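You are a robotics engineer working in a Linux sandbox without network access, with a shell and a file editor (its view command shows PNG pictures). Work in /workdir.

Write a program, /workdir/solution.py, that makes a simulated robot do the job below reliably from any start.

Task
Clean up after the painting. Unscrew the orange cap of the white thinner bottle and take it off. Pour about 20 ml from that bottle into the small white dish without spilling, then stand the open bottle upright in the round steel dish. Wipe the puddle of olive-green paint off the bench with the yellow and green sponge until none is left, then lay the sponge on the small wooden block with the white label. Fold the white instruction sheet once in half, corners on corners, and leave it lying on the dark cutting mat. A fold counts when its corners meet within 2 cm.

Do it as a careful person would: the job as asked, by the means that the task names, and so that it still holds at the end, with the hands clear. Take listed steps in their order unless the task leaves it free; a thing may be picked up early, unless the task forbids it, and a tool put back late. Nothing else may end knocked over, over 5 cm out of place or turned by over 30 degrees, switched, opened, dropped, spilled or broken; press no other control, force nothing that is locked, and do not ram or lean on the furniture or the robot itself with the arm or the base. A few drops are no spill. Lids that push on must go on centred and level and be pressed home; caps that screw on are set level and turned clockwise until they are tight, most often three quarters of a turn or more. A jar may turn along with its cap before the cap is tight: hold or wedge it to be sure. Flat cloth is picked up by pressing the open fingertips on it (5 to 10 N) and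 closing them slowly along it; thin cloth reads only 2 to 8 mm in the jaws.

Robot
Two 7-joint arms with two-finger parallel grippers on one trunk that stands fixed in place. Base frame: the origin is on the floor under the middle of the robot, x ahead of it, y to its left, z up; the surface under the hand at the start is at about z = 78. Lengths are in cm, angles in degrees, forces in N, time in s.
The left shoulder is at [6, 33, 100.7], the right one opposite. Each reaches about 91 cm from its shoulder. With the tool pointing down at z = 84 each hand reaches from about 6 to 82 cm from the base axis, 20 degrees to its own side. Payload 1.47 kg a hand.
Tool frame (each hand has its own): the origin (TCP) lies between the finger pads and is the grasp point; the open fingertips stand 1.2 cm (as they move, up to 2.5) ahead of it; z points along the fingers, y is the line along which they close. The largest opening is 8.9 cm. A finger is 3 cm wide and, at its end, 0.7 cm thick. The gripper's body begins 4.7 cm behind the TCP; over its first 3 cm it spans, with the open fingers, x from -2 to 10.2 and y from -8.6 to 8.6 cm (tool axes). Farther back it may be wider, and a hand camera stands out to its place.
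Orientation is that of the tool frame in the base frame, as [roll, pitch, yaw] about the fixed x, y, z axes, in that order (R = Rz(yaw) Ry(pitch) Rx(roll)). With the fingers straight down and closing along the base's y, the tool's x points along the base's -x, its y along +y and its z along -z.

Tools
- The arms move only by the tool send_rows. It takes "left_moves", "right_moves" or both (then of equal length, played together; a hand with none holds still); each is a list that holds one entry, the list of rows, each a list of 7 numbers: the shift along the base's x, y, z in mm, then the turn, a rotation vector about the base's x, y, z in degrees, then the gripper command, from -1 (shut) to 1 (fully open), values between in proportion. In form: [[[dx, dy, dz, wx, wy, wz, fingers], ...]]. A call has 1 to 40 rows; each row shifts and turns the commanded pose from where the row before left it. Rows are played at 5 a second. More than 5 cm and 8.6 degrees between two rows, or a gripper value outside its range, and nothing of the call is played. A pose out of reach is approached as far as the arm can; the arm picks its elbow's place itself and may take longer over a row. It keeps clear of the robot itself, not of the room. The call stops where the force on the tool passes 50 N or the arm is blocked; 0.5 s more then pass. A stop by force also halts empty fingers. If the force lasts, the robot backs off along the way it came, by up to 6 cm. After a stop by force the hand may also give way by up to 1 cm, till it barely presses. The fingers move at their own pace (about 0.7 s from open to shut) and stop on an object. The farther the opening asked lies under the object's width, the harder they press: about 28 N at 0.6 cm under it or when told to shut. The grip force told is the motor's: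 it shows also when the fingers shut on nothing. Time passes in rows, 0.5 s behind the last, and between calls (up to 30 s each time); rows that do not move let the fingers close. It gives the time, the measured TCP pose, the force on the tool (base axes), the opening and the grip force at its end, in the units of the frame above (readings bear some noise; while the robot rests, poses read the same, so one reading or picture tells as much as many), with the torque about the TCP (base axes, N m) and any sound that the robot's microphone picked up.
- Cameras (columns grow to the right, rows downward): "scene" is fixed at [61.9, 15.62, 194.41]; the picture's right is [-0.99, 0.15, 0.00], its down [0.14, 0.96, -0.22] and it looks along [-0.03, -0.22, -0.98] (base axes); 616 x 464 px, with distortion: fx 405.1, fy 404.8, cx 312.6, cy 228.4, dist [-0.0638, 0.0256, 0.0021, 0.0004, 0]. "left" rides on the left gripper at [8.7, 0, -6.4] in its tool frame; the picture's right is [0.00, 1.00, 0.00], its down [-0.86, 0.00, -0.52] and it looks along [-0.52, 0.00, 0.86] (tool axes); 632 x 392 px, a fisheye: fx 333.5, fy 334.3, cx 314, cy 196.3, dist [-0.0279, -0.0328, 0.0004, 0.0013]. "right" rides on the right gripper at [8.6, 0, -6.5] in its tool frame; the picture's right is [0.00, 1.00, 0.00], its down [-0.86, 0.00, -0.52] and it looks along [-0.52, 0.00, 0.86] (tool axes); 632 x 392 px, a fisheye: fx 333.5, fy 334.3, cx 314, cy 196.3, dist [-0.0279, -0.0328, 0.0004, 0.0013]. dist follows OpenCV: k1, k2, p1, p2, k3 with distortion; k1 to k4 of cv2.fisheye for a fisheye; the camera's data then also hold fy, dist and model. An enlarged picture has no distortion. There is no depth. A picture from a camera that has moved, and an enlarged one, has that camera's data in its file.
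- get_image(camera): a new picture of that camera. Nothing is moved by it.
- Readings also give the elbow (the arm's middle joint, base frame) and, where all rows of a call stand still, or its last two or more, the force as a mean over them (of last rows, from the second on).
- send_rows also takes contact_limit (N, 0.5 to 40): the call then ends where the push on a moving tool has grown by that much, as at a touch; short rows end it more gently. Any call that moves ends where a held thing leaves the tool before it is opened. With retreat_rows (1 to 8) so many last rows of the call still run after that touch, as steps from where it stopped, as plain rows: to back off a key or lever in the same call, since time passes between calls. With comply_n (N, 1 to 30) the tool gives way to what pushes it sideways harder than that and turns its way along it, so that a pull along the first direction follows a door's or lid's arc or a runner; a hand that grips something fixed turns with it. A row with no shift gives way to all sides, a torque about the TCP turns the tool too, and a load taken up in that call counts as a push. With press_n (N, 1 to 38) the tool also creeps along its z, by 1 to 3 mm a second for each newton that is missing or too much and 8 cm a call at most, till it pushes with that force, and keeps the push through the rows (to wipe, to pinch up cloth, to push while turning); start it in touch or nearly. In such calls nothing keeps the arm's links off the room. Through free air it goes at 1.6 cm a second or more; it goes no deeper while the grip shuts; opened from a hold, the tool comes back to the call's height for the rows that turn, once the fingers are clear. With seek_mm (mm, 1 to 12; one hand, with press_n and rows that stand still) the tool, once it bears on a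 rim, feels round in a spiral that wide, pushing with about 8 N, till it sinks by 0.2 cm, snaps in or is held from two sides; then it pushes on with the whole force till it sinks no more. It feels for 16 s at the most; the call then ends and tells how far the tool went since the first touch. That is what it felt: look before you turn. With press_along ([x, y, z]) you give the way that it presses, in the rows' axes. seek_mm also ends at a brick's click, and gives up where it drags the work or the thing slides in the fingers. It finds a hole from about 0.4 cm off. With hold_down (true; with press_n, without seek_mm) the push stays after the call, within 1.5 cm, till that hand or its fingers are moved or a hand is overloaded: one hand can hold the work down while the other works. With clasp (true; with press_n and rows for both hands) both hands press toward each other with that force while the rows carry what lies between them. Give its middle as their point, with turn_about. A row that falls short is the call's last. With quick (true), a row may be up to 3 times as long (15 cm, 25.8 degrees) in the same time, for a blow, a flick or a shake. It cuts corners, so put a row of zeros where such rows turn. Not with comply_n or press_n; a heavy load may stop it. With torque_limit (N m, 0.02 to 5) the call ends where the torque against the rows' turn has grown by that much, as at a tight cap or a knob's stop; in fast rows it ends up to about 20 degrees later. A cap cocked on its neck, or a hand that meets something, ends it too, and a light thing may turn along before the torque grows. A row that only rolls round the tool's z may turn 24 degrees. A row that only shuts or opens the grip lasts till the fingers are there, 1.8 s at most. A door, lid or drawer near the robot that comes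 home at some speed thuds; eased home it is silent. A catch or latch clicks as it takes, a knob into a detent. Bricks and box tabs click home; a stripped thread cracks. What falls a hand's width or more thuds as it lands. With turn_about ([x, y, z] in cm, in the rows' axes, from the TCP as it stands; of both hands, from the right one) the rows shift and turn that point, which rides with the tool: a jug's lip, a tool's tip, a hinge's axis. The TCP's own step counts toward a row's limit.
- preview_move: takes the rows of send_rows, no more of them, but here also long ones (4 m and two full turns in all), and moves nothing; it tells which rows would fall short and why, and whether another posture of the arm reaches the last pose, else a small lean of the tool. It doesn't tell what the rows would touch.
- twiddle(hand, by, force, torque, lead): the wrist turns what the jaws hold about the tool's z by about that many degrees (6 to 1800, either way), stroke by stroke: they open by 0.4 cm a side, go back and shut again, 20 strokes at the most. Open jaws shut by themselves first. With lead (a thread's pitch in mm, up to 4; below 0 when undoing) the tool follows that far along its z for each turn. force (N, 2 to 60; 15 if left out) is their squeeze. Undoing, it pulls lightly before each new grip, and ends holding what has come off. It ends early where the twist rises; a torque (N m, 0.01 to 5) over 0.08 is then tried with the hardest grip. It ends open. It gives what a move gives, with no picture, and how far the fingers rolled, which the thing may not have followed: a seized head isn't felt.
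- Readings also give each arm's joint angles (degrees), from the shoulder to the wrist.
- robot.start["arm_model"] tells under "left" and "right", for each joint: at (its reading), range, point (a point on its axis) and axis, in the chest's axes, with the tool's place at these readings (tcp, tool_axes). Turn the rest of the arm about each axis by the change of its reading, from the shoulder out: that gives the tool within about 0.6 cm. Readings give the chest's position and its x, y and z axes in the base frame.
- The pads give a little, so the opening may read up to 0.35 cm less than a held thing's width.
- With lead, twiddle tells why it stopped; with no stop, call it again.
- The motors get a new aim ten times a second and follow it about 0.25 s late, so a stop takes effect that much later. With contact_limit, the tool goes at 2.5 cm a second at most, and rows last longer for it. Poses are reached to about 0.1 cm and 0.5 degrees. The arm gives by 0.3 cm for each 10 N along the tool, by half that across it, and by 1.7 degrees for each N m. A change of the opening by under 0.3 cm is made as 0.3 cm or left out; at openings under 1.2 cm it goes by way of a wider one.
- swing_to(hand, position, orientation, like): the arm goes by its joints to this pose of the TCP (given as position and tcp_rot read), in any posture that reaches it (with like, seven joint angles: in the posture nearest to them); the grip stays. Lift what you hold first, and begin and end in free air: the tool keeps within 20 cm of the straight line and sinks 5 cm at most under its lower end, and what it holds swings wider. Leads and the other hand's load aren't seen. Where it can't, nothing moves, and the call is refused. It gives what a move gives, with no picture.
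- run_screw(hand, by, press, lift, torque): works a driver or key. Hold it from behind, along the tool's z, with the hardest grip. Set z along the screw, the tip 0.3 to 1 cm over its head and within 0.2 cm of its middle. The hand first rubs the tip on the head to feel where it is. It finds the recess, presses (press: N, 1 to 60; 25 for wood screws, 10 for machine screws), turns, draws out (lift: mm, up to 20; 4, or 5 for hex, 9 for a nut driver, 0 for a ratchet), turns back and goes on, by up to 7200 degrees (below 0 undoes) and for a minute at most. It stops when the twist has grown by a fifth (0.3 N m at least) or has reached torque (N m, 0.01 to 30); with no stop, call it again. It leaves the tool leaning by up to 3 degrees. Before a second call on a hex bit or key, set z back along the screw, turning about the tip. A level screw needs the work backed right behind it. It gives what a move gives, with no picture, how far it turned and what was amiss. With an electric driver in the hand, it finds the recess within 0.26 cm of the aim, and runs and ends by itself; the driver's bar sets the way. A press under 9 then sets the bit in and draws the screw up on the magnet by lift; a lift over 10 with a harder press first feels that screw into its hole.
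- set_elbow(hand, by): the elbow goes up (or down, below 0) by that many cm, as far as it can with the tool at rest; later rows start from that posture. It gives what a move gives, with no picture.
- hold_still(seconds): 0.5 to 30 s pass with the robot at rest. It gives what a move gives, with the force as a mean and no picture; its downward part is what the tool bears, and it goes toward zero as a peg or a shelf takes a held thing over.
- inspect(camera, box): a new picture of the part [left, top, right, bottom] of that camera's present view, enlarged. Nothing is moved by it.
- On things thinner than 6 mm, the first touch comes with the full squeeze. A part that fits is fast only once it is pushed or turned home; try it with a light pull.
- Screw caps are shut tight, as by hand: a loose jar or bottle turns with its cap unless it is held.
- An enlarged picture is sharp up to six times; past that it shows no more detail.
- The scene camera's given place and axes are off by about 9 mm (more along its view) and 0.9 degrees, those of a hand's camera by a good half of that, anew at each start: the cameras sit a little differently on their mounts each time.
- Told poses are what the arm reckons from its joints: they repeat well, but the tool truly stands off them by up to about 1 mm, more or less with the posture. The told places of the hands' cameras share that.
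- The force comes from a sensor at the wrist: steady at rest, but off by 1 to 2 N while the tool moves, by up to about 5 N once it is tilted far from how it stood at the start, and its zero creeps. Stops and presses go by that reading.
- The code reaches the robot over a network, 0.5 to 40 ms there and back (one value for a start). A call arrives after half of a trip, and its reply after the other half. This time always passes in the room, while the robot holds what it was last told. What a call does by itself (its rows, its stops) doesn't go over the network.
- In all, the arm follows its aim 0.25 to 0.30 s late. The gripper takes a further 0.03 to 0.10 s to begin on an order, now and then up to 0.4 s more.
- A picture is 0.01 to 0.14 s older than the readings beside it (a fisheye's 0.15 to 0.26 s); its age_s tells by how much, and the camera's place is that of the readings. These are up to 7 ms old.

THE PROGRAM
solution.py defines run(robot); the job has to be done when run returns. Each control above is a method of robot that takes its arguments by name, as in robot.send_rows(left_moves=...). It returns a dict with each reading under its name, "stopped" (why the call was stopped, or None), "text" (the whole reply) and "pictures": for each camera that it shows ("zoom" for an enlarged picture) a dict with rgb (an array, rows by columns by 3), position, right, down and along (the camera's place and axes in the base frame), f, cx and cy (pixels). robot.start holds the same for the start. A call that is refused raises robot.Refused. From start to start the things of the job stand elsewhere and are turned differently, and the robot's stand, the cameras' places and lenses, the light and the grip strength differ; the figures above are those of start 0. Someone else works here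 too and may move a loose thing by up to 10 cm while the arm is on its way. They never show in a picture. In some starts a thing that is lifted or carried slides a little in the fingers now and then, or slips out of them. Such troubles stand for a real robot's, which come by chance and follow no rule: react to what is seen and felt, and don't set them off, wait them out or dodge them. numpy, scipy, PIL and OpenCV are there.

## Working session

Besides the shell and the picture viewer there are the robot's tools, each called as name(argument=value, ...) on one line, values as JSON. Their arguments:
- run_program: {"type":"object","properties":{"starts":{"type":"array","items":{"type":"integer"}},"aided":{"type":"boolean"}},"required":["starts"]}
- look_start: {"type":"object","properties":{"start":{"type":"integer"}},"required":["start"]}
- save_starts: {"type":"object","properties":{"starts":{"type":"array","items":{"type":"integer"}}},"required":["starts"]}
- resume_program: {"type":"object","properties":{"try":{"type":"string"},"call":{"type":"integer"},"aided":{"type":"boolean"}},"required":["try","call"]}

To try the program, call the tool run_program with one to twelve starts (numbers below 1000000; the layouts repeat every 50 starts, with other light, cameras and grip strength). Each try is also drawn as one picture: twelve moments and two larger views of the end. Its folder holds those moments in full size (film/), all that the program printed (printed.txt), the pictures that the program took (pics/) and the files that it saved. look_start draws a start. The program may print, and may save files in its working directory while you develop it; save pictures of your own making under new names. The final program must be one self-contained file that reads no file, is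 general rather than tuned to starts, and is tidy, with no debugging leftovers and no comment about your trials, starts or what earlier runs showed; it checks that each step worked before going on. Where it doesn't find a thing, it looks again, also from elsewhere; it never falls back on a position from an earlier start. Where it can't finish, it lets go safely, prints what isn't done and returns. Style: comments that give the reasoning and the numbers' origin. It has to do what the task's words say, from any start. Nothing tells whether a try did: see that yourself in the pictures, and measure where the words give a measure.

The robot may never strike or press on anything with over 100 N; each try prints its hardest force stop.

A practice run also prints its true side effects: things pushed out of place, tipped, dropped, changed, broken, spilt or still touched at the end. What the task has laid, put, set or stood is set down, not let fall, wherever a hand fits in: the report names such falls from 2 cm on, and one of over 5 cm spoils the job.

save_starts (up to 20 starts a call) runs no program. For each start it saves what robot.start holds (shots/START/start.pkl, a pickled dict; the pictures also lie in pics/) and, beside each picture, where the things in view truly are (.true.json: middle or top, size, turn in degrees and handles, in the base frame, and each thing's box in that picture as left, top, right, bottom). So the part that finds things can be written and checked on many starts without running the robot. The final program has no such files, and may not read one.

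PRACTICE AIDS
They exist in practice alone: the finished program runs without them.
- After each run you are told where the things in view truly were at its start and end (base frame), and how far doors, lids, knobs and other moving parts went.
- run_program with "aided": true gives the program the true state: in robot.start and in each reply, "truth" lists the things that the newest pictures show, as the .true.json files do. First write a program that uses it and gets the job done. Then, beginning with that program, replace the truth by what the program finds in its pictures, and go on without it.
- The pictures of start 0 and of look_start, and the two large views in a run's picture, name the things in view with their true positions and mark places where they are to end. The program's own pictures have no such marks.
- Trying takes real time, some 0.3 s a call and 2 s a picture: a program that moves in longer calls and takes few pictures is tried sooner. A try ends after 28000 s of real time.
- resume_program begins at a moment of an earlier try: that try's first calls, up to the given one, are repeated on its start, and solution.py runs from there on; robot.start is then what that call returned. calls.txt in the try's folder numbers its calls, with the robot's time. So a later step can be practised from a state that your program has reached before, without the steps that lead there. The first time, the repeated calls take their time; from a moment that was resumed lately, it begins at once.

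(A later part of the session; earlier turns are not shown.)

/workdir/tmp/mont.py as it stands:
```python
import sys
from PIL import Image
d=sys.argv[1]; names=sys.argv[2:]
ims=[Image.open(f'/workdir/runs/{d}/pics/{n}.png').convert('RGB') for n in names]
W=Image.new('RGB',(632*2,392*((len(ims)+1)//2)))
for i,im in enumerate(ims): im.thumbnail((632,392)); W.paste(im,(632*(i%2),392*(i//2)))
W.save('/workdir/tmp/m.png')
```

```bash
cd /workdir; cat src/h_job.py
```

```text
from g_liquid import *


# --------------------------------------------------------------------- the job

# Where the hands meet, and the way the right one points there: well to the left of its forearm,
# as in pouring. In line with the forearm, the wrist could go over to its other side.
MEETING, APPROACH = np.array([52.0, 12.0, 98.0]), 90.0
ON_CAP = MEETING + 7.1 * Z  # the left hand there, with the right one 5.5 cm above the bottle's bottom
WAITING = np.array([42.0, -25.0, 108.0])  # the right hand on its way to and from there
BOTTLE_HEIGHT = 11.6
DOSE = 20.0  # ml


def plan_wipe(paint, rooms, end):
    """Picks a turn of the hand and landing places, as cells of 0.25 cm, that bring the paint under
    the sponge. `rooms` tells for each turn where the sponge may go, `end` which end to prefer."""
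    plans = []
    for camera, allowed in rooms.items():
        along, across = np.tensordot(matrix(-Z * camera)[:2, :2], np.mgrid[-22:23, -22:23] / 4, 1)
        inset = np.minimum(4.5 - np.abs(along), 3.0 - np.abs(across))
        # Paint is taken up best well inside the outline, but not under the middle, which the jaws squeeze.
        uptake = np.sqrt(np.clip(inset, 0, 3)) * (1 + ramp(np.abs(along), 1, 2.7) + 0.02 * end * along)
        rest, stops = paint.copy(), []
        while len(stops) < 4:
            gain = cv2.filter2D(rest, -1, uptake, borderType=cv2.BORDER_CONSTANT) * allowed
            stop = np.unravel_index(np.argmax(gain), gain.shape)
            if gain[stop] < 0.01:
                break
            stops.append(stop)
            landing = np.zeros_like(rest)
            landing[stop] = 1
            rest = rest * (cv2.filter2D(landing, -1, 1.0 * (inset > 0), borderType=cv2.BORDER_CONSTANT) < 0.5)
        plans.append((rest.sum() / paint.sum() * 20 + len(stops) + abs(camera - 45) / 300, camera, allowed, stops))
    return min(plans, key=lambda plan: plan[0])[1:]


class Job:

    def __init__(self, robot):
        state = dict(robot.start)
        self.left, self.right = Hand(robot, state, "left"), Hand(robot, state, "right")
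        self.room = Room()
        self.log = []  #DEV
        self.cap_fell = False
        self.mouth = np.array([6.1, 0.0, 0.0]), np.eye(3)  # in the right tool's frame

    def other(self, hand):
        return self.right if hand is self.left else self.left

    # ---- looking

    def survey(self):
        """Looks over the bench from three sides with each hand, fits the cameras and finds the things."""
        hands = self.left, self.right
        shots = [(hand.side, hand.first_sight[0]) for hand in hands]
        for hand in hands:
            hand.travel(np.array([33.0, 28.0 * hand.sign, 112.0]), pointing(-170 * hand.sign))
            shots.append((hand.side, hand.look()))
        for hand in hands:
            for pos, rot in (([42.0, 10.0 * hand.sign, 110.0], pointing(-90 * hand.sign)),
                             ([40.0, 22.0 * hand.sign, 110.0], pointing(0, 31))):
                hand.travel(np.array(pos), rot)
                shots.append((hand.side, hand.look()))
            hand.park()
        mounts = calibrate(shots)
        views = []
        for hand in hands:
            own = [view for side, view in shots if side == hand.side]
            hand.mount, hand.tone = mounts[hand.side], tone_of(own)
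            views += [View(view.picture, hand.mount, hand.tone) for view in own]
        self.room.map_bench(views)
        self.room.find_puddle(views)
        for shape in CAP, DISH, STEEL, SPONGE, BLOCK, SHEET:
            self.room.learn(shape, views)

    def look_around(self):
        """New views of the bench, taken by the hands that are free."""
        views = []
        for hand in self.left, self.right:
            if not hand.carrying:
                for y in 44.0, 24.0, 4.0:
                    hand.travel(np.array([37.0, y * hand.sign, 112.0]), pointing(0, 25))
                    views.append(hand.look())
                hand.park()
        return views

    def place_of(self, shape):
        """The thing's pose; if it hasn't been seen yet, it is looked for from other places."""
        if shape not in self.room.poses and not self.room.learn(shape, self.look_around()):
            raise Trouble(f"the {shape.name} can't be found")
        return self.room.poses[shape]

    def spot(self, hand, shape):
        """Finds the thing anew from where the hand is; failing that, from higher up on either side."""
        old, pos, rot = at(self.room.poses[shape], 108), at(hand.pos, 108), hand.rot
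        if self.room.refind(shape, [hand.look()]):
            return self.room.poses[shape]
        hand.rise(108)
        views = []
        for camera in hand.outward(old) + np.array([70, -70]):
            # A load leaves the camera a strip of the bench only 11 cm deep, so it steps across the old place.
            stops = [(np.maximum(old + step * heading(camera), NEAREST), pointing(camera)) for step in (-13, -4, 5)]
            for stop in stops if hand.carrying else [(pos, pointing(camera, 8))]:
                hand.travel(*stop)
                views.append(hand.look())
        if not self.room.refind(shape, views):
            raise Trouble(f"the {shape.name} is no longer where it was")
        hand.travel(pos, rot)
        return self.room.poses[shape]

    # ---- taking and setting down

    def roomiest(self, hand, pos, cameras, opening, without):
        """Of the given sides for the camera, the one that leaves the gripper most room. Among
        roomy ones, that which keeps the last joint nearest to the middle of its range."""
        def merit(camera):
            room = self.room.clearance(hand_points(pos, pointing(camera), opening), without)
            twist = abs(wrap(camera - hand.outward(pos)))
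            return min(room, 2.5) - twist / 180 - 10 * (twist > 165)
        return pointing(max(cameras, key=merit))

    def take(self, hand, shape, z, opening, squeeze, width, cameras):
        """Takes a thing from above; z is the TCP's height for it on the bench, and `cameras` gives the
        sides that the camera may be on. False if the thing lies out of that hand's reach."""
        hover = max(shape.top + 6.5, 94.0)
        for _ in range(5):
            pose = self.place_of(shape)
            if not hand.reaches(pose):
                hand.rise(CLEAR)
                return False
            rot = self.roomiest(hand, at(pose, z), cameras(pose), opening, [shape])
            hand.opening = opening
            if apart(hand.pos, pose) > 2:
                hand.rise(CLEAR)
                hand.travel(at(pose, CLEAR), rot)
            hand.travel(at(pose, hover), rot)
            seen = self.spot(hand, shape)
            if apart(seen, pose) > 1.5 or shape.period and abs(wrap(seen[2] - pose[2], shape.period)) > 10:
                continue
            grasp = at(seen, z + self.room.level(seen) - BENCH)
            hand.travel(at(seen, hover - 2), self.roomiest(hand, grasp, cameras(seen), opening, [shape]))
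            if not hand.move(grasp, step=0.5, contact_limit=4) and hand.hold(squeeze, width):
                return True
            hand.release(opening)
            hand.move(at(seen, hover), step=2)
        raise Trouble(f"the {shape.name} can't be gripped")

    def set_down(self, hand, spot, z, slack, opening):
        """Lowers the load till it bears and lets go. It should bear at height z, or up to `slack` higher
        if it has slid in the fingers. If it doesn't, it is lifted again, and the result is false."""
        hand.move(at(spot, z + slack + 1.2), step=2)
        touched = hand.touch(slack + 2.7, limit=2.5)
        print('  set down', touched, hand.pos[2] - z)  #DEV
        if not touched or not -1.0 < hand.pos[2] - z < slack:
            hand.shift(Z * 5, step=2)
            return False
        hand.release(opening)
        hand.shift(Z * 3, step=1.5)
        hand.rise(CLEAR)
        return True

    def carry(self, hand, spot, rot, underside, shape):
        """Carries a load, whose underside hangs that far under the TCP, just over what is in its way."""
        way = np.linspace(hand.pos, at(spot, hand.pos[2]), 40)
        z = self.room.highest(way, shape.radius + 3, [shape]) + 2.5 + underside
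        for pos in way[::4]:
            while self.room.clearance(hand_points(at(pos, z), rot, hand.width), [shape]) < 5 and z < CLEAR:
                z += 1
        hand.rise(z, step=2)
        hand.travel(at(spot, max(z, hand.pos[2])), rot, step=2.5, turn=6)

    def put_on_bench(self, hand, shape, z, opening, room, cameras, cost):
        """Sets the load down on the cheapest spot with that much room round it, and parks the hand."""
        for slack in 1.3, 2.5, 2.5:  # bearing too high at a second place means that it hangs lower
            spot = self.room.free_spot(room, cost, [shape])
            rot = self.roomiest(hand, at(spot, z), cameras, opening, [shape])
            self.carry(hand, spot, rot, z - BENCH, shape)
            if self.set_down(hand, spot, z, slack, opening):
                self.room.poses[shape] = at(spot, azimuth(rot[:, 0]))
                return hand.park()
            self.room.bare &= np.linalg.norm(self.room.bench - spot, axis=-1) > room  # something has been put there
        raise Trouble(f"the {shape.name} can't be set down")

    def between_hands(self, shape):
        """The cost of spots that both hands should reach well, near to where the thing lies."""
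        def cost(points):
            spans = [np.linalg.norm((points - hand.shoulder)[..., :2], axis=-1) for hand in (self.left, self.right)]
            near = np.linalg.norm(points[..., :2] - self.room.poses[shape][:2], axis=-1)
            return near + 5 * np.maximum(np.max(spans, 0) - 61, 0) + 5 * np.maximum(28 - np.min(spans, 0), 0)
        return cost

    def despite_slips(self, step, shape):
        """Does a step that takes a thing up, and begins it anew when the thing slips out."""
        for _ in range(4):
            try:
                return step()
            except Slipped:
                self.clear_hands()
                for lost in shape, LOAD:  # it may have bounced anywhere
                    self.room.poses.pop(lost, None)
        raise Trouble(f"the {shape.name} keeps slipping out of the fingers")

    def sideways(self, point):
        """The azimuth in which the right hand comes in level to a point: the wrist, 27 cm behind,
        has to stay 35 cm from the shoulder."""
        span = apart(point, self.right.shoulder)
        cosine = np.clip((span ** 2 + 27 ** 2 - 35 ** 2) / (2 * 27 * span), -1, 1)
        return self.right.outward(point) + np.degrees(np.arccos(cosine))

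    def unload(self, hand):
        """Stands what the hand holds on a free spot to its own side, out of the way of the later work."""
        spot = self.room.free_spot(7, lambda points: np.linalg.norm(points[..., :2] - [48, 52 * hand.sign], axis=-1))
        # Held from the side, the bottle is leant by 14 degrees to keep the wrist off the bench; it topples at 26.
        rot = hand.rot if hand.rot[2, 2] < -0.9 else pointing(self.sideways(spot), 76)
        hand.rise(CLEAR + 8)  # a bottle that hangs by its neck then passes over the dishes
        hand.travel(at(spot, hand.pos[2]), rot, step=2.5, turn=5)
        hand.touch(hand.pos[2] - BENCH)
        self.room.poses[LOAD] = at(spot, 0)

    def clear(self, hand):
        """Opens and parks a hand; what it still holds is set down first."""
        hand.carrying = False
        if hand.loaded:
            self.unload(hand)
        if hand.pos[2] < CLEAR + 9:
            hand.release(OPEN)
            hand.shift(-5 * hand.rot[:, 2], step=2)
        hand.park()

    def clear_hands(self):
        """Clears an empty hand first, so that it is out of the other's way."""
        left, right = self.left, self.right
        if left.loaded and right.loaded and np.linalg.norm(left.pos - right.pos) < 9:  # both are on the bottle
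            (left if right.carrying else right).release(OPEN)
        for hand in sorted((left, right), key=lambda hand: hand.loaded):
            self.clear(hand)

    # ---- the bottle

    def bring_bottle(self):
        """The right hand moves the bottle into the left one's reach."""
        right, grip = self.right, 85.9  # the fingers on the straight part, the cap 0.7 cm under the palm
        self.left.park()
        if not self.take(right, CAP, grip, 7.5, 0, 4.35, lambda pose: range(0, 360, 15)):
            raise Trouble("the bottle is out of reach")
        self.put_on_bench(right, CAP, grip, 7.5, 5, range(0, 360, 15), self.between_hands(CAP))

    def bottle_has_fallen(self):
        """If the bottle's place isn't known, it is looked for both standing and lying."""
        if CAP not in self.room.poses and FALLEN not in self.room.poses:
            views = self.look_around()
            if not self.room.learn(CAP, views):
                self.room.learn(FALLEN, views)
        return FALLEN in self.room.poses

    def lift_standing(self):
        """The left hand lifts the bottle by its cap, and the right one comes in level to its middle."""
        left, right = self.left, self.right
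        for _ in range(3):
            if self.take(left, CAP, 90.6, 5.5, 0, 2.56, lambda pose: [APPROACH - 90]):
                break
            self.bring_bottle()
        else:
            raise Trouble("the bottle stays out of reach")
        del self.room.poses[CAP]
        left.rise(ON_CAP[2] - 6, step=2.5)
        left.travel(ON_CAP, pointing(APPROACH - 90), step=2.5)
        level, ahead = pointing(APPROACH, 90), heading(APPROACH)
        right.opening = OPEN
        right.travel(WAITING, pointing(APPROACH, 30))
        right.travel(MEETING - 9 * ahead + 2 * Z, pointing(APPROACH, 50))
        right.travel(MEETING - 7 * ahead, level)
        right.move(MEETING, level, step=1.5)
        if not right.hold(0, 4.35):
            raise Slipped("the bottle isn't in the right hand")

    def lift_fallen(self):
        """The right hand takes the lying bottle with its camera on the cap's side, which is the
        same hold as on a standing one, rights it, and the left hand comes down on the cap."""
        left, right = self.left, self.right
        if not self.take(right, FALLEN, 80.9, 7.5, 0, 4.35, lambda pose: [pose[2]]):
            raise Trouble("the bottle has rolled out of reach")
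        del self.room.poses[FALLEN]
        right.rise(CLEAR + 4, step=2.5)
        right.travel(WAITING, pointing(APPROACH, 30))
        right.travel(MEETING, pointing(APPROACH, 45), step=2.5, turn=5)
        right.travel(MEETING - 0.6 * heading(APPROACH), pointing(APPROACH, 90), turn=5)  # it sits nearer the fingertips
        left.opening = 4.5
        left.travel(ON_CAP + 5 * Z, pointing(APPROACH - 90))
        left.move(ON_CAP, step=0.5, contact_limit=4)
        if not left.hold(0, 2.56):
            raise Slipped("the cap isn't in the left hand")

    def uncap(self):
        """The right hand holds the bottle in the air while the left one unscrews the cap."""
< truncated lines 297-332 >
...f cost(points):
            return np.linalg.norm(points[..., :2] - [40, 45], axis=-1) + np.where(points[..., 1] > 22, 0, np.inf)

        left = self.left
        if left.carrying or self.take(left, LOOSE_CAP, 80.8, 5.5, 0, 2.56, lambda pose: range(0, 360, 15)):
            self.put_on_bench(left, LOOSE_CAP, 80.5, 4.5, 8, range(-45, 46, 15), cost)

    def free_left_hand(self):
        """Puts the cap away. One that slips out is left where it falls till the open bottle stands."""
        with suppress(Trouble):
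            if self.left.carrying:
                return self.put_cap_aside()
        self.cap_fell = not self.left.loaded
        self.clear(self.left)

    def see_mouth(self, view=None):
        """Notes how the open bottle sits in the right hand, where it can slide. False if the mouth isn't seen."""
        right = self.right
        pos, rot = right.pos + right.rot @ self.mouth[0], right.rot @ self.mouth[1]
        found = find_mouth(view or right.zoom(pos, 3), pos, rot)
        if found is None:
            return False
        shift, turn = found[0] - pos, turn_of(found[1] @ rot.T)
        # The fit scatters by half a degree, which is a whole step in pouring, so small changes are damped.
        share = 1.0 if np.linalg.norm(shift) > 0.3 or np.linalg.norm(turn) > 2 else 0.3
        self.mouth = right.rot.T @ (pos + share * shift - right.pos), right.rot.T @ matrix(share * turn) @ rot
        return True

    def follow_mouth(self, view=None):
        if not self.see_mouth(view) and not self.see_mouth():
            raise Trouble("the bottle's open mouth isn't in sight")

    def holding(self, mouth, way, tilt):
        """The right hand's pose that has the bottle's mouth there, tilted that far toward an azimuth."""
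        tipped = np.degrees(np.arctan2(-self.mouth[1][2, 0], self.mouth[1][0, 0]))
        rot = pointing(way, 90 - tilt - tipped)
        return mouth - rot @ self.mouth[0], rot

    def pouring(self, tilt, lift=0.0, aside=0.0):
        """The pose that pours into the dish at that tilt."""
        dish = at(self.room.poses[DISH], 0)
        way = self.sideways(dish)
        sin, cos = np.sin(np.radians(tilt)), np.cos(np.radians(tilt))
        # The stream leaves the lip a little forward, so the lip stays 0.4 cm short of the middle.
        lip = dish - 0.4 * heading(way) + aside * heading(way + 90)
        under = self.room.highest(lip - np.outer(range(4, 13), heading(way)), 3, [DISH])
        lip[2] = max(84.0, max(under, 79.8) + 1 + BOTTLE_HEIGHT * cos + 1.2 * sin) + lift
        return self.holding(lip + MOUTH * (Z * sin - heading(way) * cos), way, tilt), way

    def go_to_dish(self):
        """Brings the bottle, still too upright to run, over the dish as it stands now."""
        right = self.right
        for _ in range(4):
            before = self.room.poses[DISH]
            for aside, lift in (9, 4), (-9, 4), (12, 14), (-12, 14):  # beside it, or the bottle would hide it
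                right.travel(*self.pouring(45, lift, aside)[0], step=2.5, turn=5)
                if self.room.refind(DISH, [right.look()]):
                    break
            else:
                raise Trouble("the white dish is no longer where it was")
            if apart(before, self.room.poses[DISH]) < 3:
                break
        right.travel(*self.pouring(45, lift=2)[0], step=2.5, turn=5)

    def pour(self):
        """Pours, tilts back, reads the level once it has settled, and tops up if need be."""
        right = self.right
        self.follow_mouth()
        right.travel(MEETING, pointing(APPROACH, 45), turn=5)
        self.go_to_dish()
        tilt, ml = 66.0, 0.0
        try:
            empty = self.tilt_to(tilt)
            for _ in range(4):
                # Half of a step's 3 ml comes before the level is read, and 3 ml more till the stream ends.
                tilt = self.let_run(tilt, empty, max(DOSE - 4.5, ml + 1))
                ml = poured(self.tilt_to(tilt - 9, wait=3), empty)
                print('  settled', ml)  #DEV
                if ml > DOSE - 3.2:  # the least that can be topped up is about twice what is then missing
                    break
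        finally:
            if right.carrying:
                right.path([self.pouring(t)[0] for t in (tilt - 10, 60, 45)] + [self.pouring(45, lift=6)[0]],
                           step=2, turn=4)
        if abs(ml - DOSE) > DOSE / 4:
            raise Trouble(f"the dish holds {ml:.0f} ml")

    def let_run(self, tilt, empty, enough):
        """Tilts on till the dish holds enough ml, and returns the last tilt."""
        running = False
        while tilt < 110:
            ml = poured(self.tilt_to(tilt), empty)
            print('  tilt', round(tilt, 1), round(ml, 1), 0.0, self.right.state["time_s"])  #DEV
            if ml > enough:
                break
            # A degree gives about 4 ml. The tilt keeps growing: once the stream stalls, it starts with a gulp.
            running = running or ml > 0
            tilt += 0.5 if running else 1 if tilt > 77 else 3
        return tilt

    def tilt_to(self, tilt, wait=0.0):
        """Tilts the bottle over the dish, lets it run, and gives the tint of the dish's wall."""
        right = self.right
        for _ in range(3):
            pose, way = self.pouring(tilt)
            right.move(*pose, step=1.5, turn=2)
            right.arrive(*pose)
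            time.sleep(wait)
            view = right.zoom(at(self.room.poses[DISH], DISH.top), 4.8)
            self.log.append((tilt, way, view.picture, right.mount, right.tone, self.room.poses[DISH], self.mouth, right.pos, right.rot, right.state['time_s']))  #DEV
            self.follow_mouth(view)
            rim = find_rim(view, self.room.poses[DISH])
            if rim is not None and apart(rim, self.room.poses[DISH]) < 0.5:
                self.room.poses[DISH] = at(rim, 0)
                return wall_tint(view, rim, way)
            print('  RIM', rim)  #DEV
            right.path([self.pouring(60)[0], self.pouring(45, lift=2)[0]], step=2, turn=6)
            self.go_to_dish()
        raise Trouble("the white dish isn't seen under the bottle")

    def hand_over(self):
        """The right hand rights the open bottle, and the left one takes it by its neck."""
        left, right = self.left, self.right
        mouth = MEETING + 6.1 * Z
        right.travel(MEETING, pointing(APPROACH, 45), step=2.5, turn=5)
        right.travel(*self.holding(mouth, APPROACH, 0), turn=5)
        left.opening = 4.5
        for _ in range(3):
            self.follow_mouth()
            right.move(*self.holding(mouth, APPROACH, 0), step=1)
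            left.travel(mouth + 6 * Z, pointing(APPROACH))
            left.move(mouth + Z, step=1.5)  # the fingertips then cover the neck's 1.5 cm
            if left.hold(0, 2.05):
                break
            left.release(4.5)
            left.shift(6 * Z, step=1.5)
        else:
            raise Trouble("the left hand doesn't get hold of the neck")
        right.release(OPEN)
        right.shift(-7 * heading(APPROACH), step=2)
        right.travel(WAITING, pointing(APPROACH))

    def stand_bottle(self):
        """Held from the side, the bottle can't be lowered into the dish, so it goes there hanging by its neck."""
        left = self.left
        self.hand_over()
        z = 79.4 + BOTTLE_HEIGHT + 1  # the dish's floor is raised by 1.4 cm
        for _ in range(4):
            pose = self.room.poses[STEEL]
            camera = left.outward(pose) - 30
            # The hanging bottle hides what is under it, so the dish is first brought under the camera.
            left.travel(np.maximum(at(pose, z + 5) - 8 * heading(camera), NEAREST), pointing(camera), step=2.5, turn=6)
            seen = self.spot(left, STEEL)
            if apart(seen, pose) > 2:
                continue
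            left.move(at(seen, z + 5), step=2)
            if self.set_down(left, seen, z, 1.8, 5):  # on the rim it would bear 2.75 cm higher
                break
        else:
            raise Trouble("the bottle can't be stood in the steel dish")
        self.room.poses[BOTTLE] = at(seen, 0)
        mouth = at(seen, z - 1)
        if find_mouth(left.zoom(mouth, 3.5), mouth, pointing(camera, 90)) is None:
            raise Trouble("the bottle doesn't stand upright in the steel dish")
        left.park()

    # ---- the paint

    def take_sponge(self):
        """Ends with the sponge in the right hand; the left one fetches it if need be."""
        def take(hand):
            # Across its narrow side, squeezed by a quarter: a harder grip pops it out.
            return self.take(hand, SPONGE, 81.3, OPEN, 4.4, 4.6, lambda pose: [pose[2], pose[2] + 180])

        left, right = self.left, self.right
        for _ in range(3):
            if take(right):
                del self.room.poses[SPONGE]
                right.shift(Z * 5.5, step=1.5)
                return
            right.park()
            if not take(left):
                break
            self.put_on_bench(left, SPONGE, 81.8, OPEN, 6.5, range(0, 360, 15), self.between_hands(SPONGE))
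        raise Trouble("the sponge is out of reach")

    def paint_left(self, middle):
        """The places where the left camera sees paint, on a grid round the puddle's middle."""
        left = self.left
        left.travel(*vantage(middle, 40, pointing(left.outward(middle), 23)))  # from straight above, past the bottle
        view = left.zoom(middle, 15)
        left.park()
        plan = Plan(view, middle, 13, BENCH, 0.0625)
        redness, warmth, _ = (plan.draw(tint) for tint in view.tints)
        bench = plan.seen.copy()
        sight = plan.points - view.position
        for shape in self.room.poses:  # a thing hides the bench behind it as well
            for z in np.linspace(BENCH, self.room.taken[shape][3], 7):
                bench &= self.room.gaps(shape, view.position + sight * ((z - view.position[2]) / sight[..., 2:])) > 0.6
        bench &= (plan.points - at(self.room.poses[SHEET], 0)) @ heading(wrap(self.room.poses[SHEET][2], 180)) < -14  # short of the mat
        self.log.append(('paint', plan.rgb, redness, warmth, bench))  #DEV
        paint = bench & (redness < np.median(redness[bench]) - 0.075) & (warmth > 0.3)
        paint = ndimage.binary_opening(paint, np.ones((2, 2)))
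        return plan.points[::4, ::4], paint.reshape(len(paint) // 4, 4, -1, 4).mean((1, 3))

    def wiping_room(self, grid, camera):
        """Where the sponge's middle may go, with the hand turned that way."""
        points = grid[::2, ::2, None]
        outline = oblong(9.4, 6.6, 0, 0.5)[::3] @ matrix(Z * camera).T
        outline = np.vstack([outline, (outline + np.roll(outline, 1, 0)) / 2])
        hand = hand_points(Z * 3.5, pointing(camera), 4.6)
        room = np.minimum(self.room.clearance(points + outline) - 0.5, self.room.clearance(points + hand) - 1.2)
        room = np.minimum(room, self.room.gaps(SHEET, points + outline).min(-1) - 1.0)
        return cv2.resize(room, grid.shape[1::-1]) > 0

    def wipe(self):
        right, room = self.right, self.room
        views = self.look_around()  # what stands round the puddle may have been moved by now
        for shape in DISH, SPONGE, BLOCK:
            room.refind(shape, views)
        if room.puddle is None:
            room.find_puddle(views)
        if room.puddle is None:
            raise Trouble("no puddle was found")
        middle = room.puddle.mean(0)
        self.take_sponge()
        aside = at(middle - 22 * Y, 87.5)
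        self.carry(right, aside, right.rot, 4.0, SPONGE)
        for round_ in range(12):
            grid, paint = self.paint_left(middle)
            print('  paint', round_, round(paint.sum() / 16, 3), right.state['time_s'])  #DEV
            if round_ == 0:
                # The paint may have drawn together; the faint film that it leaves is wiped as well.
                paint = np.maximum(paint, np.linalg.norm(grid[:, :, None] - room.puddle, axis=-1).min(-1) < 0.4)
            if paint.sum() / 16 < 0.035:  # square cm; the camera's grain gives half of that
                return
            rooms = {camera: self.wiping_room(grid, camera) for camera in range(-90, 181, 30)}
            camera, allowed, stops = plan_wipe(paint, rooms, (-1) ** round_)
            print('  plan', camera, [grid[stop][:2] for stop in stops])  #DEV
            if not stops:
                break
            rot = pointing(camera)
            right.travel(aside, rot)
            for stop in stops:
                self.rub(grid[stop], grid[allowed], rot, 2.5 if round_ == 0 else 1.5)
            right.travel(aside, rot, step=2.5)
        raise Trouble(f"about {paint.sum() / 16:.2f} square cm of paint are left")

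    def rub(self, spot, allowed, rot, radius):
        """Lands the sponge on the paint, which soaks up the bulk, and then wipes in slow rounds:
        a straight or fast stroke would only push beads of paint ahead of it."""
        right = self.right
        right.path([(at(spot, 87.0), rot), (at(spot, 82.6), rot)], step=2.5)
        if not right.touch(2.5, limit=2):
            raise Trouble("the sponge doesn't meet the bench")
        wanted = [spot + heading(angle) * radius * min(angle / 270, 1, (720 - angle) / 90) for angle in range(45, 721, 45)]
        way = [allowed[np.argmin(np.linalg.norm(allowed - point, axis=1))] for point in wanted]
        right.path([(at(point, right.pos[2]), rot) for point in way], step=0.7, press_n=4)
        right.move(at(right.pos, 87.0), step=1.5)

    def lay_sponge(self):
        right = self.right
        self.left.park()
        if not right.carrying:
            self.take_sponge()
        z = 81.8 + BLOCK.top - BENCH
        for _ in range(4):
            pose = self.place_of(BLOCK)
            label = at(pose, 0) - 5 * heading(pose[2])
            rot = self.roomiest(right, at(pose, z), [pose[2], pose[2] + 180], OPEN, [BLOCK])
            # The sponge hides what is under it, so the label is first brought under the camera.
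            right.rise(88)
            right.travel(np.maximum(at(label - 4 * rot[:, 0], 96), NEAREST), rot, step=2.5, turn=6)
            seen = self.spot(right, BLOCK)
            if apart(seen, pose) > 2 or abs(wrap(seen[2] - pose[2])) > 15:
                continue
            right.move(at(seen, z + 5), step=2)
            if self.set_down(right, seen, z, 2.2, OPEN):
                break
        else:
            raise Trouble("the sponge can't be laid on the block")
        view = right.look()
        lying = SPONGE.raised(BLOCK.top - BENCH).matches([view], seen, 4)
        print('  lying', lying[:1], seen)  #DEV
        if not lying or lying[0][1] < SPONGE.least or apart(lying[0][0], seen) > 2.5:
            raise Trouble("the sponge doesn't lie on the block")
        self.room.poses[SPONGE], self.room.taken[SPONGE] = lying[0][0], (*ROOM_TAKEN[SPONGE][:3], 83.0)
        right.park()
```

```bash
cd /workdir; cat src/e_find.py src/f_room.py; ls runs/045_start2020/pics | tail -n 80 | tr '\n' ' '
```

```text
from d_calib import *


# -------------------------------------------------------------- finding things

# Each test gives 0 to 1 for every pixel. Redness reads about 0.3 on the cap, 0.11 on the bench,
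# 0.05 on the block, 0 on white and steel, -0.25 on paint and -0.65 on the sponge's green side;
# warmth about 0.73 on wood, 0.2 on steel and 0.1 on white; light 0 on wood and 0.85 on paper.

def orange(redness, warmth, light):
    return ramp(redness, 0.14, 0.25)


def grey(redness, warmth, light):
    return ramp(warmth, 0.58, 0.32) * ramp(redness, -0.2, -0.1)


def white(redness, warmth, light):
    return grey(redness, warmth, light) * ramp(light, -0.6, -0.15)


def cream_or_orange(redness, warmth, light):
    """The capped bottle; its white is warmer than the paper's by about 0.12."""
    cream = white(redness, warmth, light) * ramp(warmth, -0.08, 0.12)
    return np.maximum(cream, orange(redness, warmth, light))


def paper(redness, warmth, light):
    return ramp(warmth, 0.45, 0.2) * ramp(light, 0.2, 0.65)


def green(redness, warmth, light):
    return ramp(redness, -0.28, -0.48)


def olive(redness, warmth, light):
    return ramp(redness, 0.0, -0.16) * ramp(warmth, 0.15, 0.35)


def tan(redness, warmth, light):
    return ramp(redness, 0.12, 0.04) * ramp(redness, -0.15, -0.05) * ramp(warmth, 0.3, 0.45)


def wood(redness, warmth, light):
    return ramp(np.abs(redness - 0.1), 0.12, 0.08) * ramp(warmth, 0.25, 0.4) * ramp(light, -1.2, -0.9)


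def circle(radius, z):
    return np.array([at(radius * heading(angle), z) for angle in range(0, 360, 10)])


def oblong(length, width, z, corner=0.01):
    """A rectangle with rounded corners, its length along x."""
    ring = circle(corner, z)
    return ring + np.sign(circle(1, 0) + [1e-6, 1e-6, 0]) * [length / 2 - corner, width / 2 - corner, 0]


class Shape:
    """A convex thing as its level outlines, the top one first, and the test for its colour.
    A pose is (x, y, turn); `period` is the turn that leaves it the same, 0 if it is round.
    `least` is the outline contrast from which a match counts as the thing."""

    def __init__(self, name, colour, least, outlines, period=0):
        self.name, self.colour, self.least, self.outlines, self.period = name, colour, least, outlines, period
        self.top = outlines[0][0, 2]
        self.radius = np.hypot(*outlines[0][:, :2].T).max()

    def raised(self, by):
        outlines = [outline + by * Z for outline in self.outlines]
        return type(self)(self.name, self.colour, self.least, outlines, self.period)

    def placed(self, pose, points=None):
        points = np.concatenate(self.outlines) if points is None else points
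        return points @ matrix(Z * pose[2]).T + at(pose, 0)

    def silhouette(self, pose, view, count=64):
        """Points along its outline as the camera sees it, on the level of its top, and their normals."""
        rays = self.placed(pose) - view.position
        flat = view.position + rays * ((self.top - view.position[2]) / rays[:, 2])[:, None]
        hull = flat[cv2.convexHull(flat[:, :2].astype(np.float32), returnPoints=False)[:, 0]]
        hull = np.roll(hull, -np.argmax(hull @ heading(pose[2] + 33)), 0)
        hull = np.vstack([hull, hull[:1]])
        run = np.r_[0, np.cumsum(np.linalg.norm(np.diff(hull, axis=0), axis=1))]
        ring = np.stack([np.interp(np.linspace(0, run[-1], count + 1), run, column) for column in hull.T], -1)
        normals = np.cross(np.diff(ring, axis=0), Z)
        return (ring[1:] + ring[:-1]) / 2, normals / np.linalg.norm(normals, axis=1)[:, None]

    def contrast(self, pose, view, image):
        """How much more it has its colour just inside the outline than just outside, and the
        share of the outline that is in sight."""
        edge, normals = self.silhouette(pose, view)
        gaps = np.array([0.06, 0.15, 0.3, 0.5])[:, None, None]
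        inside, outside = (view.sample(image, edge + side * gaps * normals) for side in (-1, 1))
        seen = inside[..., 1] * outside[..., 1]
        return (seen * (inside[..., 0] - outside[..., 0])).sum() / (seen.sum() + 1), seen.mean()

    def images(self, views):
        return [np.dstack([self.colour(*view.tints), view.usable]).astype(np.float32) for view in views]

    def guesses(self, views, images, middle, half, count):
        """The best matches of its top face on the map that the views make together."""
        cell = 0.25
        rows, columns = np.mgrid[:int(2 * half[0] / cell), :int(2 * half[1] / cell)]
        points = np.dstack([middle[0] - half[0] + rows * cell, middle[1] - half[1] + columns * cell,
                            np.full(rows.shape, self.top)])
        total = np.zeros(rows.shape + (2,), np.float32)
        for view, image in zip(views, images):
            weight = (30 / np.linalg.norm(points - view.position, axis=-1)) ** 2
            total += view.sample(image * image[..., 1:], points) * weight[..., None]
        level = np.where(total[..., 1] > 0.05, total[..., 0] / (total[..., 1] + 1e-6), 0.3).astype(np.float32)
        size = int((self.radius + 1.5) / cell)
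        turns = np.arange(0, max(self.period, 1), 10 if self.radius < 10 else 3)
        scores = []
        for turn in turns:
            face = np.zeros((2 * size + 1,) * 2, np.uint8)
            corners = self.placed((0, 0, turn), self.outlines[0])[:, 1::-1] / cell + size
            cv2.fillPoly(face, [np.round(corners * 16).astype(np.int32)], 1, shift=4)
            border = cv2.dilate(face, cv2.getStructuringElement(cv2.MORPH_ELLIPSE, (9, 9))) - face
            scores.append(cv2.filter2D(level, -1, face / face.sum() - border / border.sum()))
        best, turn = np.max(scores, 0), turns[np.argmax(scores, 0)]
        peaks = np.argwhere((best == ndimage.maximum_filter(best, 13)) & (best > max(0.15, 0.5 * best.max())))
        peaks = sorted(map(tuple, peaks), key=lambda index: -best[index])[:count]
        return [np.r_[points[index][:2], turn[index]] for index in peaks]

    def fit(self, views, images, pose):
        """The pose near a guess that fits the views best, and its contrast. Near views count more."""
        weights = [self.contrast(pose, view, image)[1] for view, image in zip(views, images)]
        used = [(view, image, weight / np.sum((at(pose, self.top) - view.position) ** 2))
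                for view, image, weight in zip(views, images, weights) if weight > 0.55]
        used = sorted(used, key=lambda entry: -entry[2])[:5]
        if not used:
            return pose, 0.0
        steps = np.diag([0.3, 0.3, 20 / self.radius])[:3 if self.period else 2]

        def cost(change):
            return -np.average([self.contrast(pose + change @ steps, view, image)[0] for view, image, _ in used],
                               weights=[weight for *_, weight in used])

        result = minimize(cost, np.zeros(len(steps)), method="Nelder-Mead", options={
            "initial_simplex": np.vstack([np.zeros(len(steps)), np.eye(len(steps))]), "xatol": 0.04, "fatol": 1})
        return pose + result.x @ steps, -result.fun

    def matches(self, views, middle, half, count=4):
        """Its likely poses within `half` of a middle, with their contrasts, the best first."""
        images = self.images(views)
        half = np.broadcast_to(half, 2) + self.radius
        found = [self.fit(views, images, pose) for pose in self.guesses(views, images, middle, half, count)]
        return sorted(found, key=lambda match: -match[1])


class Lying(Shape):
    """The bottle on its side. It may lie on the white sheet, so the search starts from the orange
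    of its cap, 5.7 cm from its middle, and tries all turns about that."""

    def guesses(self, views, images, middle, half, count):
        def contrast(pose):
            return sum(np.prod(self.contrast(pose, view, image)) for view, image in zip(views, images))

        cap = LOOSE_CAP.raised(self.top - LOOSE_CAP.top)
        caps = [pose for pose, score in cap.matches(views, middle, half, count) if score > 0.25]
        return [max((at(pose - 5.7 * heading(turn), turn) for turn in range(0, 360, 6)), key=contrast) for pose in caps]


# Sizes and heights are in cm, as measured on the things. The least contrasts are about two thirds
# of what the thing gives from 40 cm away; bright steel gives little, as it mirrors the bench.
CAP = Shape("cap", orange, 0.45, [circle(1.27, 89.9), circle(1.3, 88.5)])
LOOSE_CAP = Shape("loose cap", orange, 0.35, [circle(1.27, 79.45), circle(1.3, BENCH)])
PROFILE = np.array([[-5.5, 2.2, 0], [2.9, 2.2, 0], [6.4, 1.3, 0], [6.4, -1.3, 0], [2.9, -2.2, 0], [-5.5, -2.2, 0]])
FALLEN = Lying("fallen bottle", cream_or_orange, 0.22,
               [PROFILE @ matrix(X * roll) + 80.2 * Z for roll in range(0, 180, 30)], 360)
DISH = Shape("white dish", white, 0.33, [circle(3.38, 80.25), circle(2.4, BENCH)])
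STEEL = Shape("steel dish", grey, 0.2, [circle(5.45, 82.15)])
SPONGE = Shape("sponge", green, 0.33, [oblong(9.3, 6.3, 81.2, 0.8), oblong(9.3, 6.3, 80.6, 0.8)], 180)
LABEL = Shape("block's label", white, 0.35, [oblong(7.0, 2.8, 79.75)], 180)
BLOCK = Shape("block", tan, 0.0, [oblong(14.0, 10.0, 79.75)], 180)  # found by its label
SHEET = Shape("sheet", paper, 0.33, [oblong(29.7, 21.0, 78.2)], 180)


def tone_of(views):
    """How a camera shows the bench: the median of its wood-coloured pixels."""
    logs = np.concatenate([view.logs[view.usable > 0][::7] for view in views])
    return np.median(logs[(logs[:, 0] > 0.15) & (logs[:, 1] < -0.2)], axis=0)
from e_find import *
from c_hand import *


# ---------------------------------------------------------- what stands where

ALL_BENCH = (48, 0), (28, 56)  # the middle and the half sides of what the hands reach

# What each thing takes up: half length, half width, corner radius and top.
BOTTLE, LOAD = "the open bottle", "what a hand had to put down"
ROOM_TAKEN = {BOTTLE: (0, 0, 2.2, 91.0), LOAD: (0, 0, 5, 90.0), CAP: (0, 0, 2.2, 89.9), LOOSE_CAP: (0, 0, 1.3, 79.5),
              FALLEN: (6, 2.2, 0, 82.4), DISH: (0, 0, 3.4, 80.3), STEEL: (0, 0, 5.5, 82.2),
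              SPONGE: (4.2, 2.7, 0.5, 81.2), BLOCK: (7, 5, 0, 79.8), SHEET: (14.85, 10.5, 0, 78.4)}


def hand_points(pos, rot, width):
    """Points on the gripper's outside: fingers, knuckles, body and camera."""
    side, tip = width / 2, tip_ahead(width)
    half = [(x, y, z) for x in (-1.5, 1.5) for y, z in
            ((side, tip), (side + 0.8, tip), (side + 1.5, -2.0), (3.9 + 0.38 * width, -3.5), (6.3 + 0.26 * width, -5.0))]
    half += [(x, y, -7.0) for x in (-3.8, 0, 3.8) for y in (0, 3.0, 6.0)]
    half += [(x, 2.0, z) for x in (7.0, 10.2) for z in (-4.7, -8.0)]
    return pos + np.vstack([half, np.multiply(half, [1, -1, 1])]) @ rot.T


def arm_points(shoulder, pos, rot):
    """Points along the wrist and the lower forearm, which reach about 7 cm round them. The wrist
    is 24.7 cm behind the TCP, and the forearm joins it 7.6 cm off the tool's axis."""
    wrist = pos - 24.7 * rot[:, 2]
    elbow = (shoulder + wrist) / 2 + 15 * Z
    side = np.cross(rot[:, 2], np.cross(elbow - wrist, rot[:, 2]))
    joint = wrist + 7.6 * side / np.linalg.norm(side)
    return np.array([wrist + 9 * rot[:, 2], wrist, joint, joint + 0.2 * (elbow - joint), joint + 0.4 * (elbow - joint)])


class Room:
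    """Where the things are, as last seen, and where the bench is bare."""

    def __init__(self):
        self.poses, self.lookalikes, self.taken = {}, {}, dict(ROOM_TAKEN)
        self.bench = self.bare = self.puddle = None

    def map_bench(self, views):
        plans = [Plan(view, (48, 0), (32, 62), BENCH, 0.5) for view in views]
        votes = sum(plan.seen * plan.draw(wood(*view.tints)) for plan, view in zip(plans, views))
        self.bench = plans[0].points
        bare = votes > 0.5 * sum(plan.seen for plan in plans) + 0.01
        self.bare = ndimage.binary_closing(bare, np.ones((3, 3)))  # closes the joints between planks

    def find_puddle(self, views):
        plans = [Plan(view, (48, 0), (32, 62), BENCH, 0.5) for view in views]
        paint = sum(plan.seen * plan.draw(olive(*view.tints)) for plan, view in zip(plans, views))
        paint = ndimage.binary_opening(paint > 0.5 * sum(plan.seen for plan in plans) + 0.01, np.ones((3, 3)))
        labels, count = ndimage.label(paint)
        self.puddle = self.bench[labels == 1 + np.argmax(np.bincount(labels[paint] - 1))] if count else None

    def level(self, pose):
        """The height of what a thing at that place lies on."""
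        return BLOCK.top if BLOCK in self.poses and self.gaps(BLOCK, at(pose, 0)) < 0 else BENCH

    def matches(self, shape, views, area):
        """As Shape.matches, but what gets carried about is also looked for on the block."""
        if shape not in (CAP, LOOSE_CAP, FALLEN, SPONGE):
            return shape.matches(views, *area)
        found = [(pose, score) for level in (BENCH, BLOCK.top)
                 for pose, score in shape.raised(level - BENCH).matches(views, *area) if self.level(pose) == level]
        return sorted(found, key=lambda match: -match[1])

    def block_at(self, label, views):
        """The label lies across one end of the block, 5 cm from its middle. The block's tan tells
        which end; where little of it shows, the way it lay before does."""
        images = BLOCK.images(views)

        def merit(pose):
            seen = [BLOCK.contrast(pose, view, image) for view, image in zip(views, images)]
            as_before = np.cos(np.radians(pose[2] - self.poses[BLOCK][2])) if BLOCK in self.poses else 0
            print('  block end', round(pose[2]), round(sum(c * s for c, s in seen) / sum(s for _, s in seen), 2), round(as_before, 1))  #DEV
            return sum(contrast * share for contrast, share in seen) / sum(share for _, share in seen) + 0.1 * as_before

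        return max((at(label + 5 * heading(label[2] + side), label[2] + side) for side in (-90, 90)), key=merit)

    def learn(self, shape, views, area=ALL_BENCH):
        """Searches the views for a thing; true if it is there."""
        sought = LABEL if shape is BLOCK else shape
        matches = [(pose, score) for pose, score in self.matches(sought, views, area)
                   if pose[0] > 17  # nearer in, it is a part of the robot
                   and all(apart(pose, other) > 4 for other in self.lookalikes.get(shape, []))]
        if not matches or matches[0][1] < sought.least:
            print('  NOT found', shape.name, matches[:1], area)  #DEV
            return False
        pose = matches[0][0]
        # Whatever else resembles it at the first sight of it is not to be taken for it later on.
        self.lookalikes.setdefault(shape, [other for other, score in matches
                                           if score > 0.75 * sought.least and apart(other, pose) > 7])
        if shape is BLOCK:
            pose = self.block_at(pose, views)
        self.poses[shape] = pose
        print('  found', shape.name, pose, [round(float(s), 2) for _, s in matches if s > 0.2])  #DEV
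        return True

    def refind(self, shape, views):
        """Looks for a thing where it was, then as far round as someone may have moved it."""
        if shape not in self.poses:
            return self.learn(shape, views)
        return any(self.learn(shape, views, (self.poses[shape], half)) for half in
                   ((7, 17) if shape is BLOCK else (1.5, 12)))

    def gaps(self, shape, points):
        """The level distance of points from a thing's outline; below 0 over it."""
        *half, radius, _ = self.taken[shape]
        pose = self.poses[shape]
        out = np.abs((points - at(pose, 0)) @ matrix(Z * pose[2]))[..., :2] - half
        return np.linalg.norm(np.maximum(out, 0), axis=-1) + np.minimum(out.max(-1), 0) - radius

    def clearance(self, points, without=()):
        """How near a set of points, or each of an array of sets, comes to any thing but those named."""
        nearest = np.inf
        for shape in self.poses:
            if shape not in without:
                gaps, over = self.gaps(shape, points), points[..., 2] - self.taken[shape][3]
                nearest = np.minimum(nearest, np.where(over > 0, np.hypot(np.maximum(gaps, 0), over), gaps).min(-1))
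        return nearest

    def highest(self, points, margin, without=()):
        """The highest top within `margin` of the points, seen from above."""
        return max([BENCH] + [self.taken[shape][3] for shape in self.poses
                              if shape not in without and self.gaps(shape, points).min() < margin])

    def free_spot(self, radius, cost, without=()):
        """The cheapest spot with that much bare bench round it, or else nearly that much."""
        free = self.bare.copy()
        for shape in self.poses:
            gaps = self.gaps(shape, self.bench)
            free = free | (gaps < 1.5) if shape in without else free
        for shape in self.poses:
            if shape not in without:
                free &= self.gaps(shape, self.bench) > 0
        # The floor looks like the bench, so keep behind the line that the things stand on.
        free &= self.bench[..., 0] > min(pose[0] for pose in self.poses.values()) - 2
        room = ndimage.distance_transform_edt(free) * 0.5
        costs = cost(self.bench) + 10 * np.maximum(radius - room, 0) + np.where(room > radius - 1.5, 0, np.inf)
        if not np.isfinite(costs.min()):
            raise Trouble("there is no free place on the bench")
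        return self.bench[np.unravel_index(np.argmin(costs), costs.shape)]
132_zoom.json 132_zoom.png 137_zoom.json 137_zoom.png 147_left.json 147_left.png 151_left.json 151_left.png 153_left.json 153_left.png 155_left.json 155_left.png 158_left.json 158_left.png 160_left.json 160_left.png 162_left.json 162_left.png 165_left.json 165_left.png 173_zoom.json 173_zoom.png 179_left.json 179_left.png 181_left.json 181_left.png 184_left.json 184_left.png 187_right.json 187_right.png 189_right.json 189_right.png 191_right.json 191_right.png 197_left.json 197_left.png 201_left.json 201_left.png 205_left.json 205_left.png 222_right.json 222_right.png 230_zoom.json 230_zoom.png 259_zoom.json 259_zoom.png 263_right.json 263_right.png 265_right.json 265_right.png 267_right.json 267_right.png 270_right.json 270_right.png 283_left.json 283_left.png 286_left.json 286_left.png 289_left.json 289_left.png 300_right.json 300_right.png 305_left.json 305_left.png 314_right.json 314_right.png 320_left.json 320_left.png 323_right.json 323_right.png 325_right.json 325_right.png 327_right.json 327_right.png 329_right.json 329_right.png 332_right.json 332_right.png 377_left.json 377_left.png 
```

```bash
cd /workdir; python tmp/mont.py 045_start2020 263_right 265_right 267_right 270_right; sed -n 290,335p src/h_job.py
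```

```text
        left.travel(ON_CAP + 5 * Z, pointing(APPROACH - 90))
        left.move(ON_CAP, step=0.5, contact_limit=4)
        if not left.hold(0, 2.56):
            raise Slipped("the cap isn't in the left hand")

    def uncap(self):
        """The right hand holds the bottle in the air while the left one unscrews the cap."""
        left = self.left
        for shape in DISH, STEEL:  # with the open bottle in hand there is no searching for them
            self.place_of(shape)
        if self.bottle_has_fallen():
            self.lift_fallen()
        else:
            self.lift_standing()
        left.carrying = False
        for _ in range(8):
            # Short turns keep the left camera away from the right one.
            why = left.call("twiddle", hand="left", by=-150, force=30, torque=1.5, lead=-3)["stopped"]
            print('  twiddle', (why or '')[:80], left.width, left.reading("force"), self.right.reading("force"))  #DEV
            if why and self.lift_cap():  # it has come off, or it doesn't turn any more
                return
        raise Trouble("the cap doesn't come off")

    def lift_cap(self):
        """Pulls lightly at the cap; true if the neck is then bare. Else the left hand goes back round it."""
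        left, right, on_neck = self.left, self.right, self.left.pos
        left.grip(0)
        if not left.shift(3 * Z, step=0.5, contact_limit=8) and left.hold(0, 2.56):
            return True
        # It sticks, or it has slipped out: back on the neck, or off the bottle.
        left.release(4)
        left.move(on_neck + 3 * Z, step=1)
        view = right.look()
        neck = right.pos + (self.mouth[0] + circle(0.4, 0) - 0.3 * X) @ right.rot.T
        print('  orange', view.sample(orange(*view.tints), neck[None]).mean())  #DEV
        if view.sample(orange(*view.tints), neck[None]).mean() < 0.3:
            return True
        left.move(on_neck, step=1)
        return False

    def put_cap_aside(self):
        """Lays the cap far enough to the left to keep the two arms apart."""
        def cost(points):
            return np.linalg.norm(points[..., :2] - [40, 45], axis=-1) + np.where(points[..., 1] > 22, 0, np.inf)

        left = self.left
```

View /workdir/tmp/m.png

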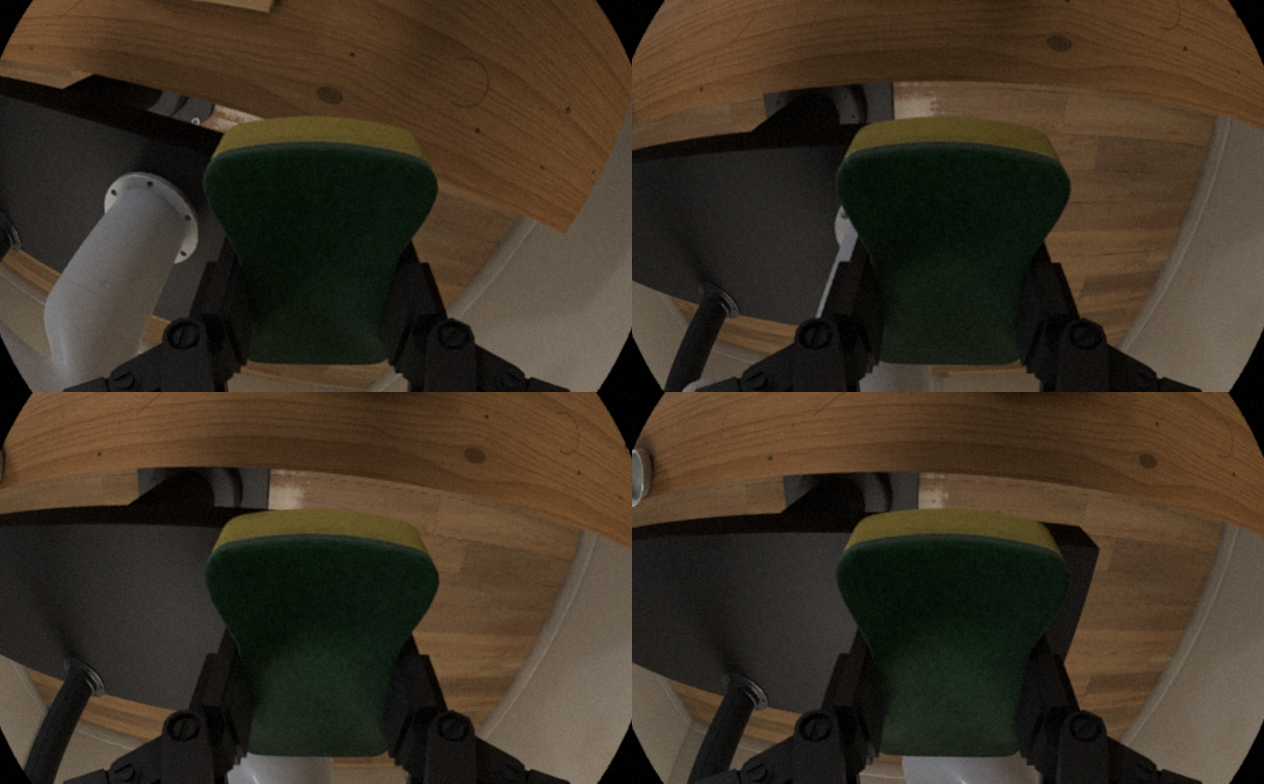

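```bash
cd /workdir; for d in runs/04[2-5]_start*; do echo -n "$d: "; awk '/DONE wiping/{f=1} /DONE laying the sponge|FAIL laying the sponge/{f=0} f' $d/log.txt | grep -E "block end|found block" | awk '{ if ($1=="block") printf "%s ", $4; else printf "| %s ; ", $NF}'; echo; done
```

```text
runs/042_start0: 
runs/042_start1: 
runs/042_start2: 
runs/042_start3: 
runs/043_start2020: 
runs/043_start2025: | 7) ; | 17) ; 0.02 0.22 | [0.53] ; 0.2 0.33 | [0.72] ; 
runs/043_start3031: 0.24 0.36 | [0.8] ; 
runs/043_start35: 0.12 0.47 | [0.85] ; 
runs/043_start37: 0.53 0.14 | [0.75] ; 
runs/043_start38: 0.43 0.16 | 0.4] ; 
runs/043_start39: 0.53 0.14 | [0.82] ; 
runs/043_start4015: 0.21 0.44 | [0.85] ; 
runs/043_start4018: 
runs/043_start5003: 0.54 0.15 | [0.85] ; 0.55 0.14 | [0.86] ; 
runs/043_start6034: 
runs/043_start7030: 0.19 0.3 | [0.74] ; 
runs/044_start34: 
runs/045_start2020: 0.0 0.03 | [0.42] ; 0.04 -0.01 | [0.44] ; 0.03 0.01 | [0.53] ; 0.02 -0.0 | [0.5] ; 
runs/045_start3031: 0.18 0.32 | [0.77] ; 
runs/045_start8002: 0.61 0.17 | [0.82] ; 
runs/045_start8004: 0.18 0.42 | [0.69] ; 
runs/045_start8006: 0.17 0.46 | [0.77] ; 
runs/045_start8013: 0.27 0.17 | 0.3] ; 
runs/045_start8018: 0.15 0.29 | [0.77] ; 
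runs/045_start8022: 0.54 0.19 | 0.27] ; 
runs/045_start8024: 0.16 0.46 | 0.22] ; 
runs/045_start8025: 0.23 0.36 | [0.74] ; 
runs/045_start8029: 0.48 0.09 | [0.79] ; 
runs/045_start8034: 0.24 0.23 | [0.71] ; awk: fatal: cannot open file `runs/042_start0/log.txt' for reading: No such file or directory
awk: fatal: cannot open file `runs/042_start1/log.txt' for reading: No such file or directory
awk: fatal: cannot open file `runs/042_start2/log.txt' for reading: No such file or directory
awk: fatal: cannot open file `runs/042_start3/log.txt' for reading: No such file or directory
awk: fatal: cannot open file `runs/044_start34/log.txt' for reading: No such file or directory
```

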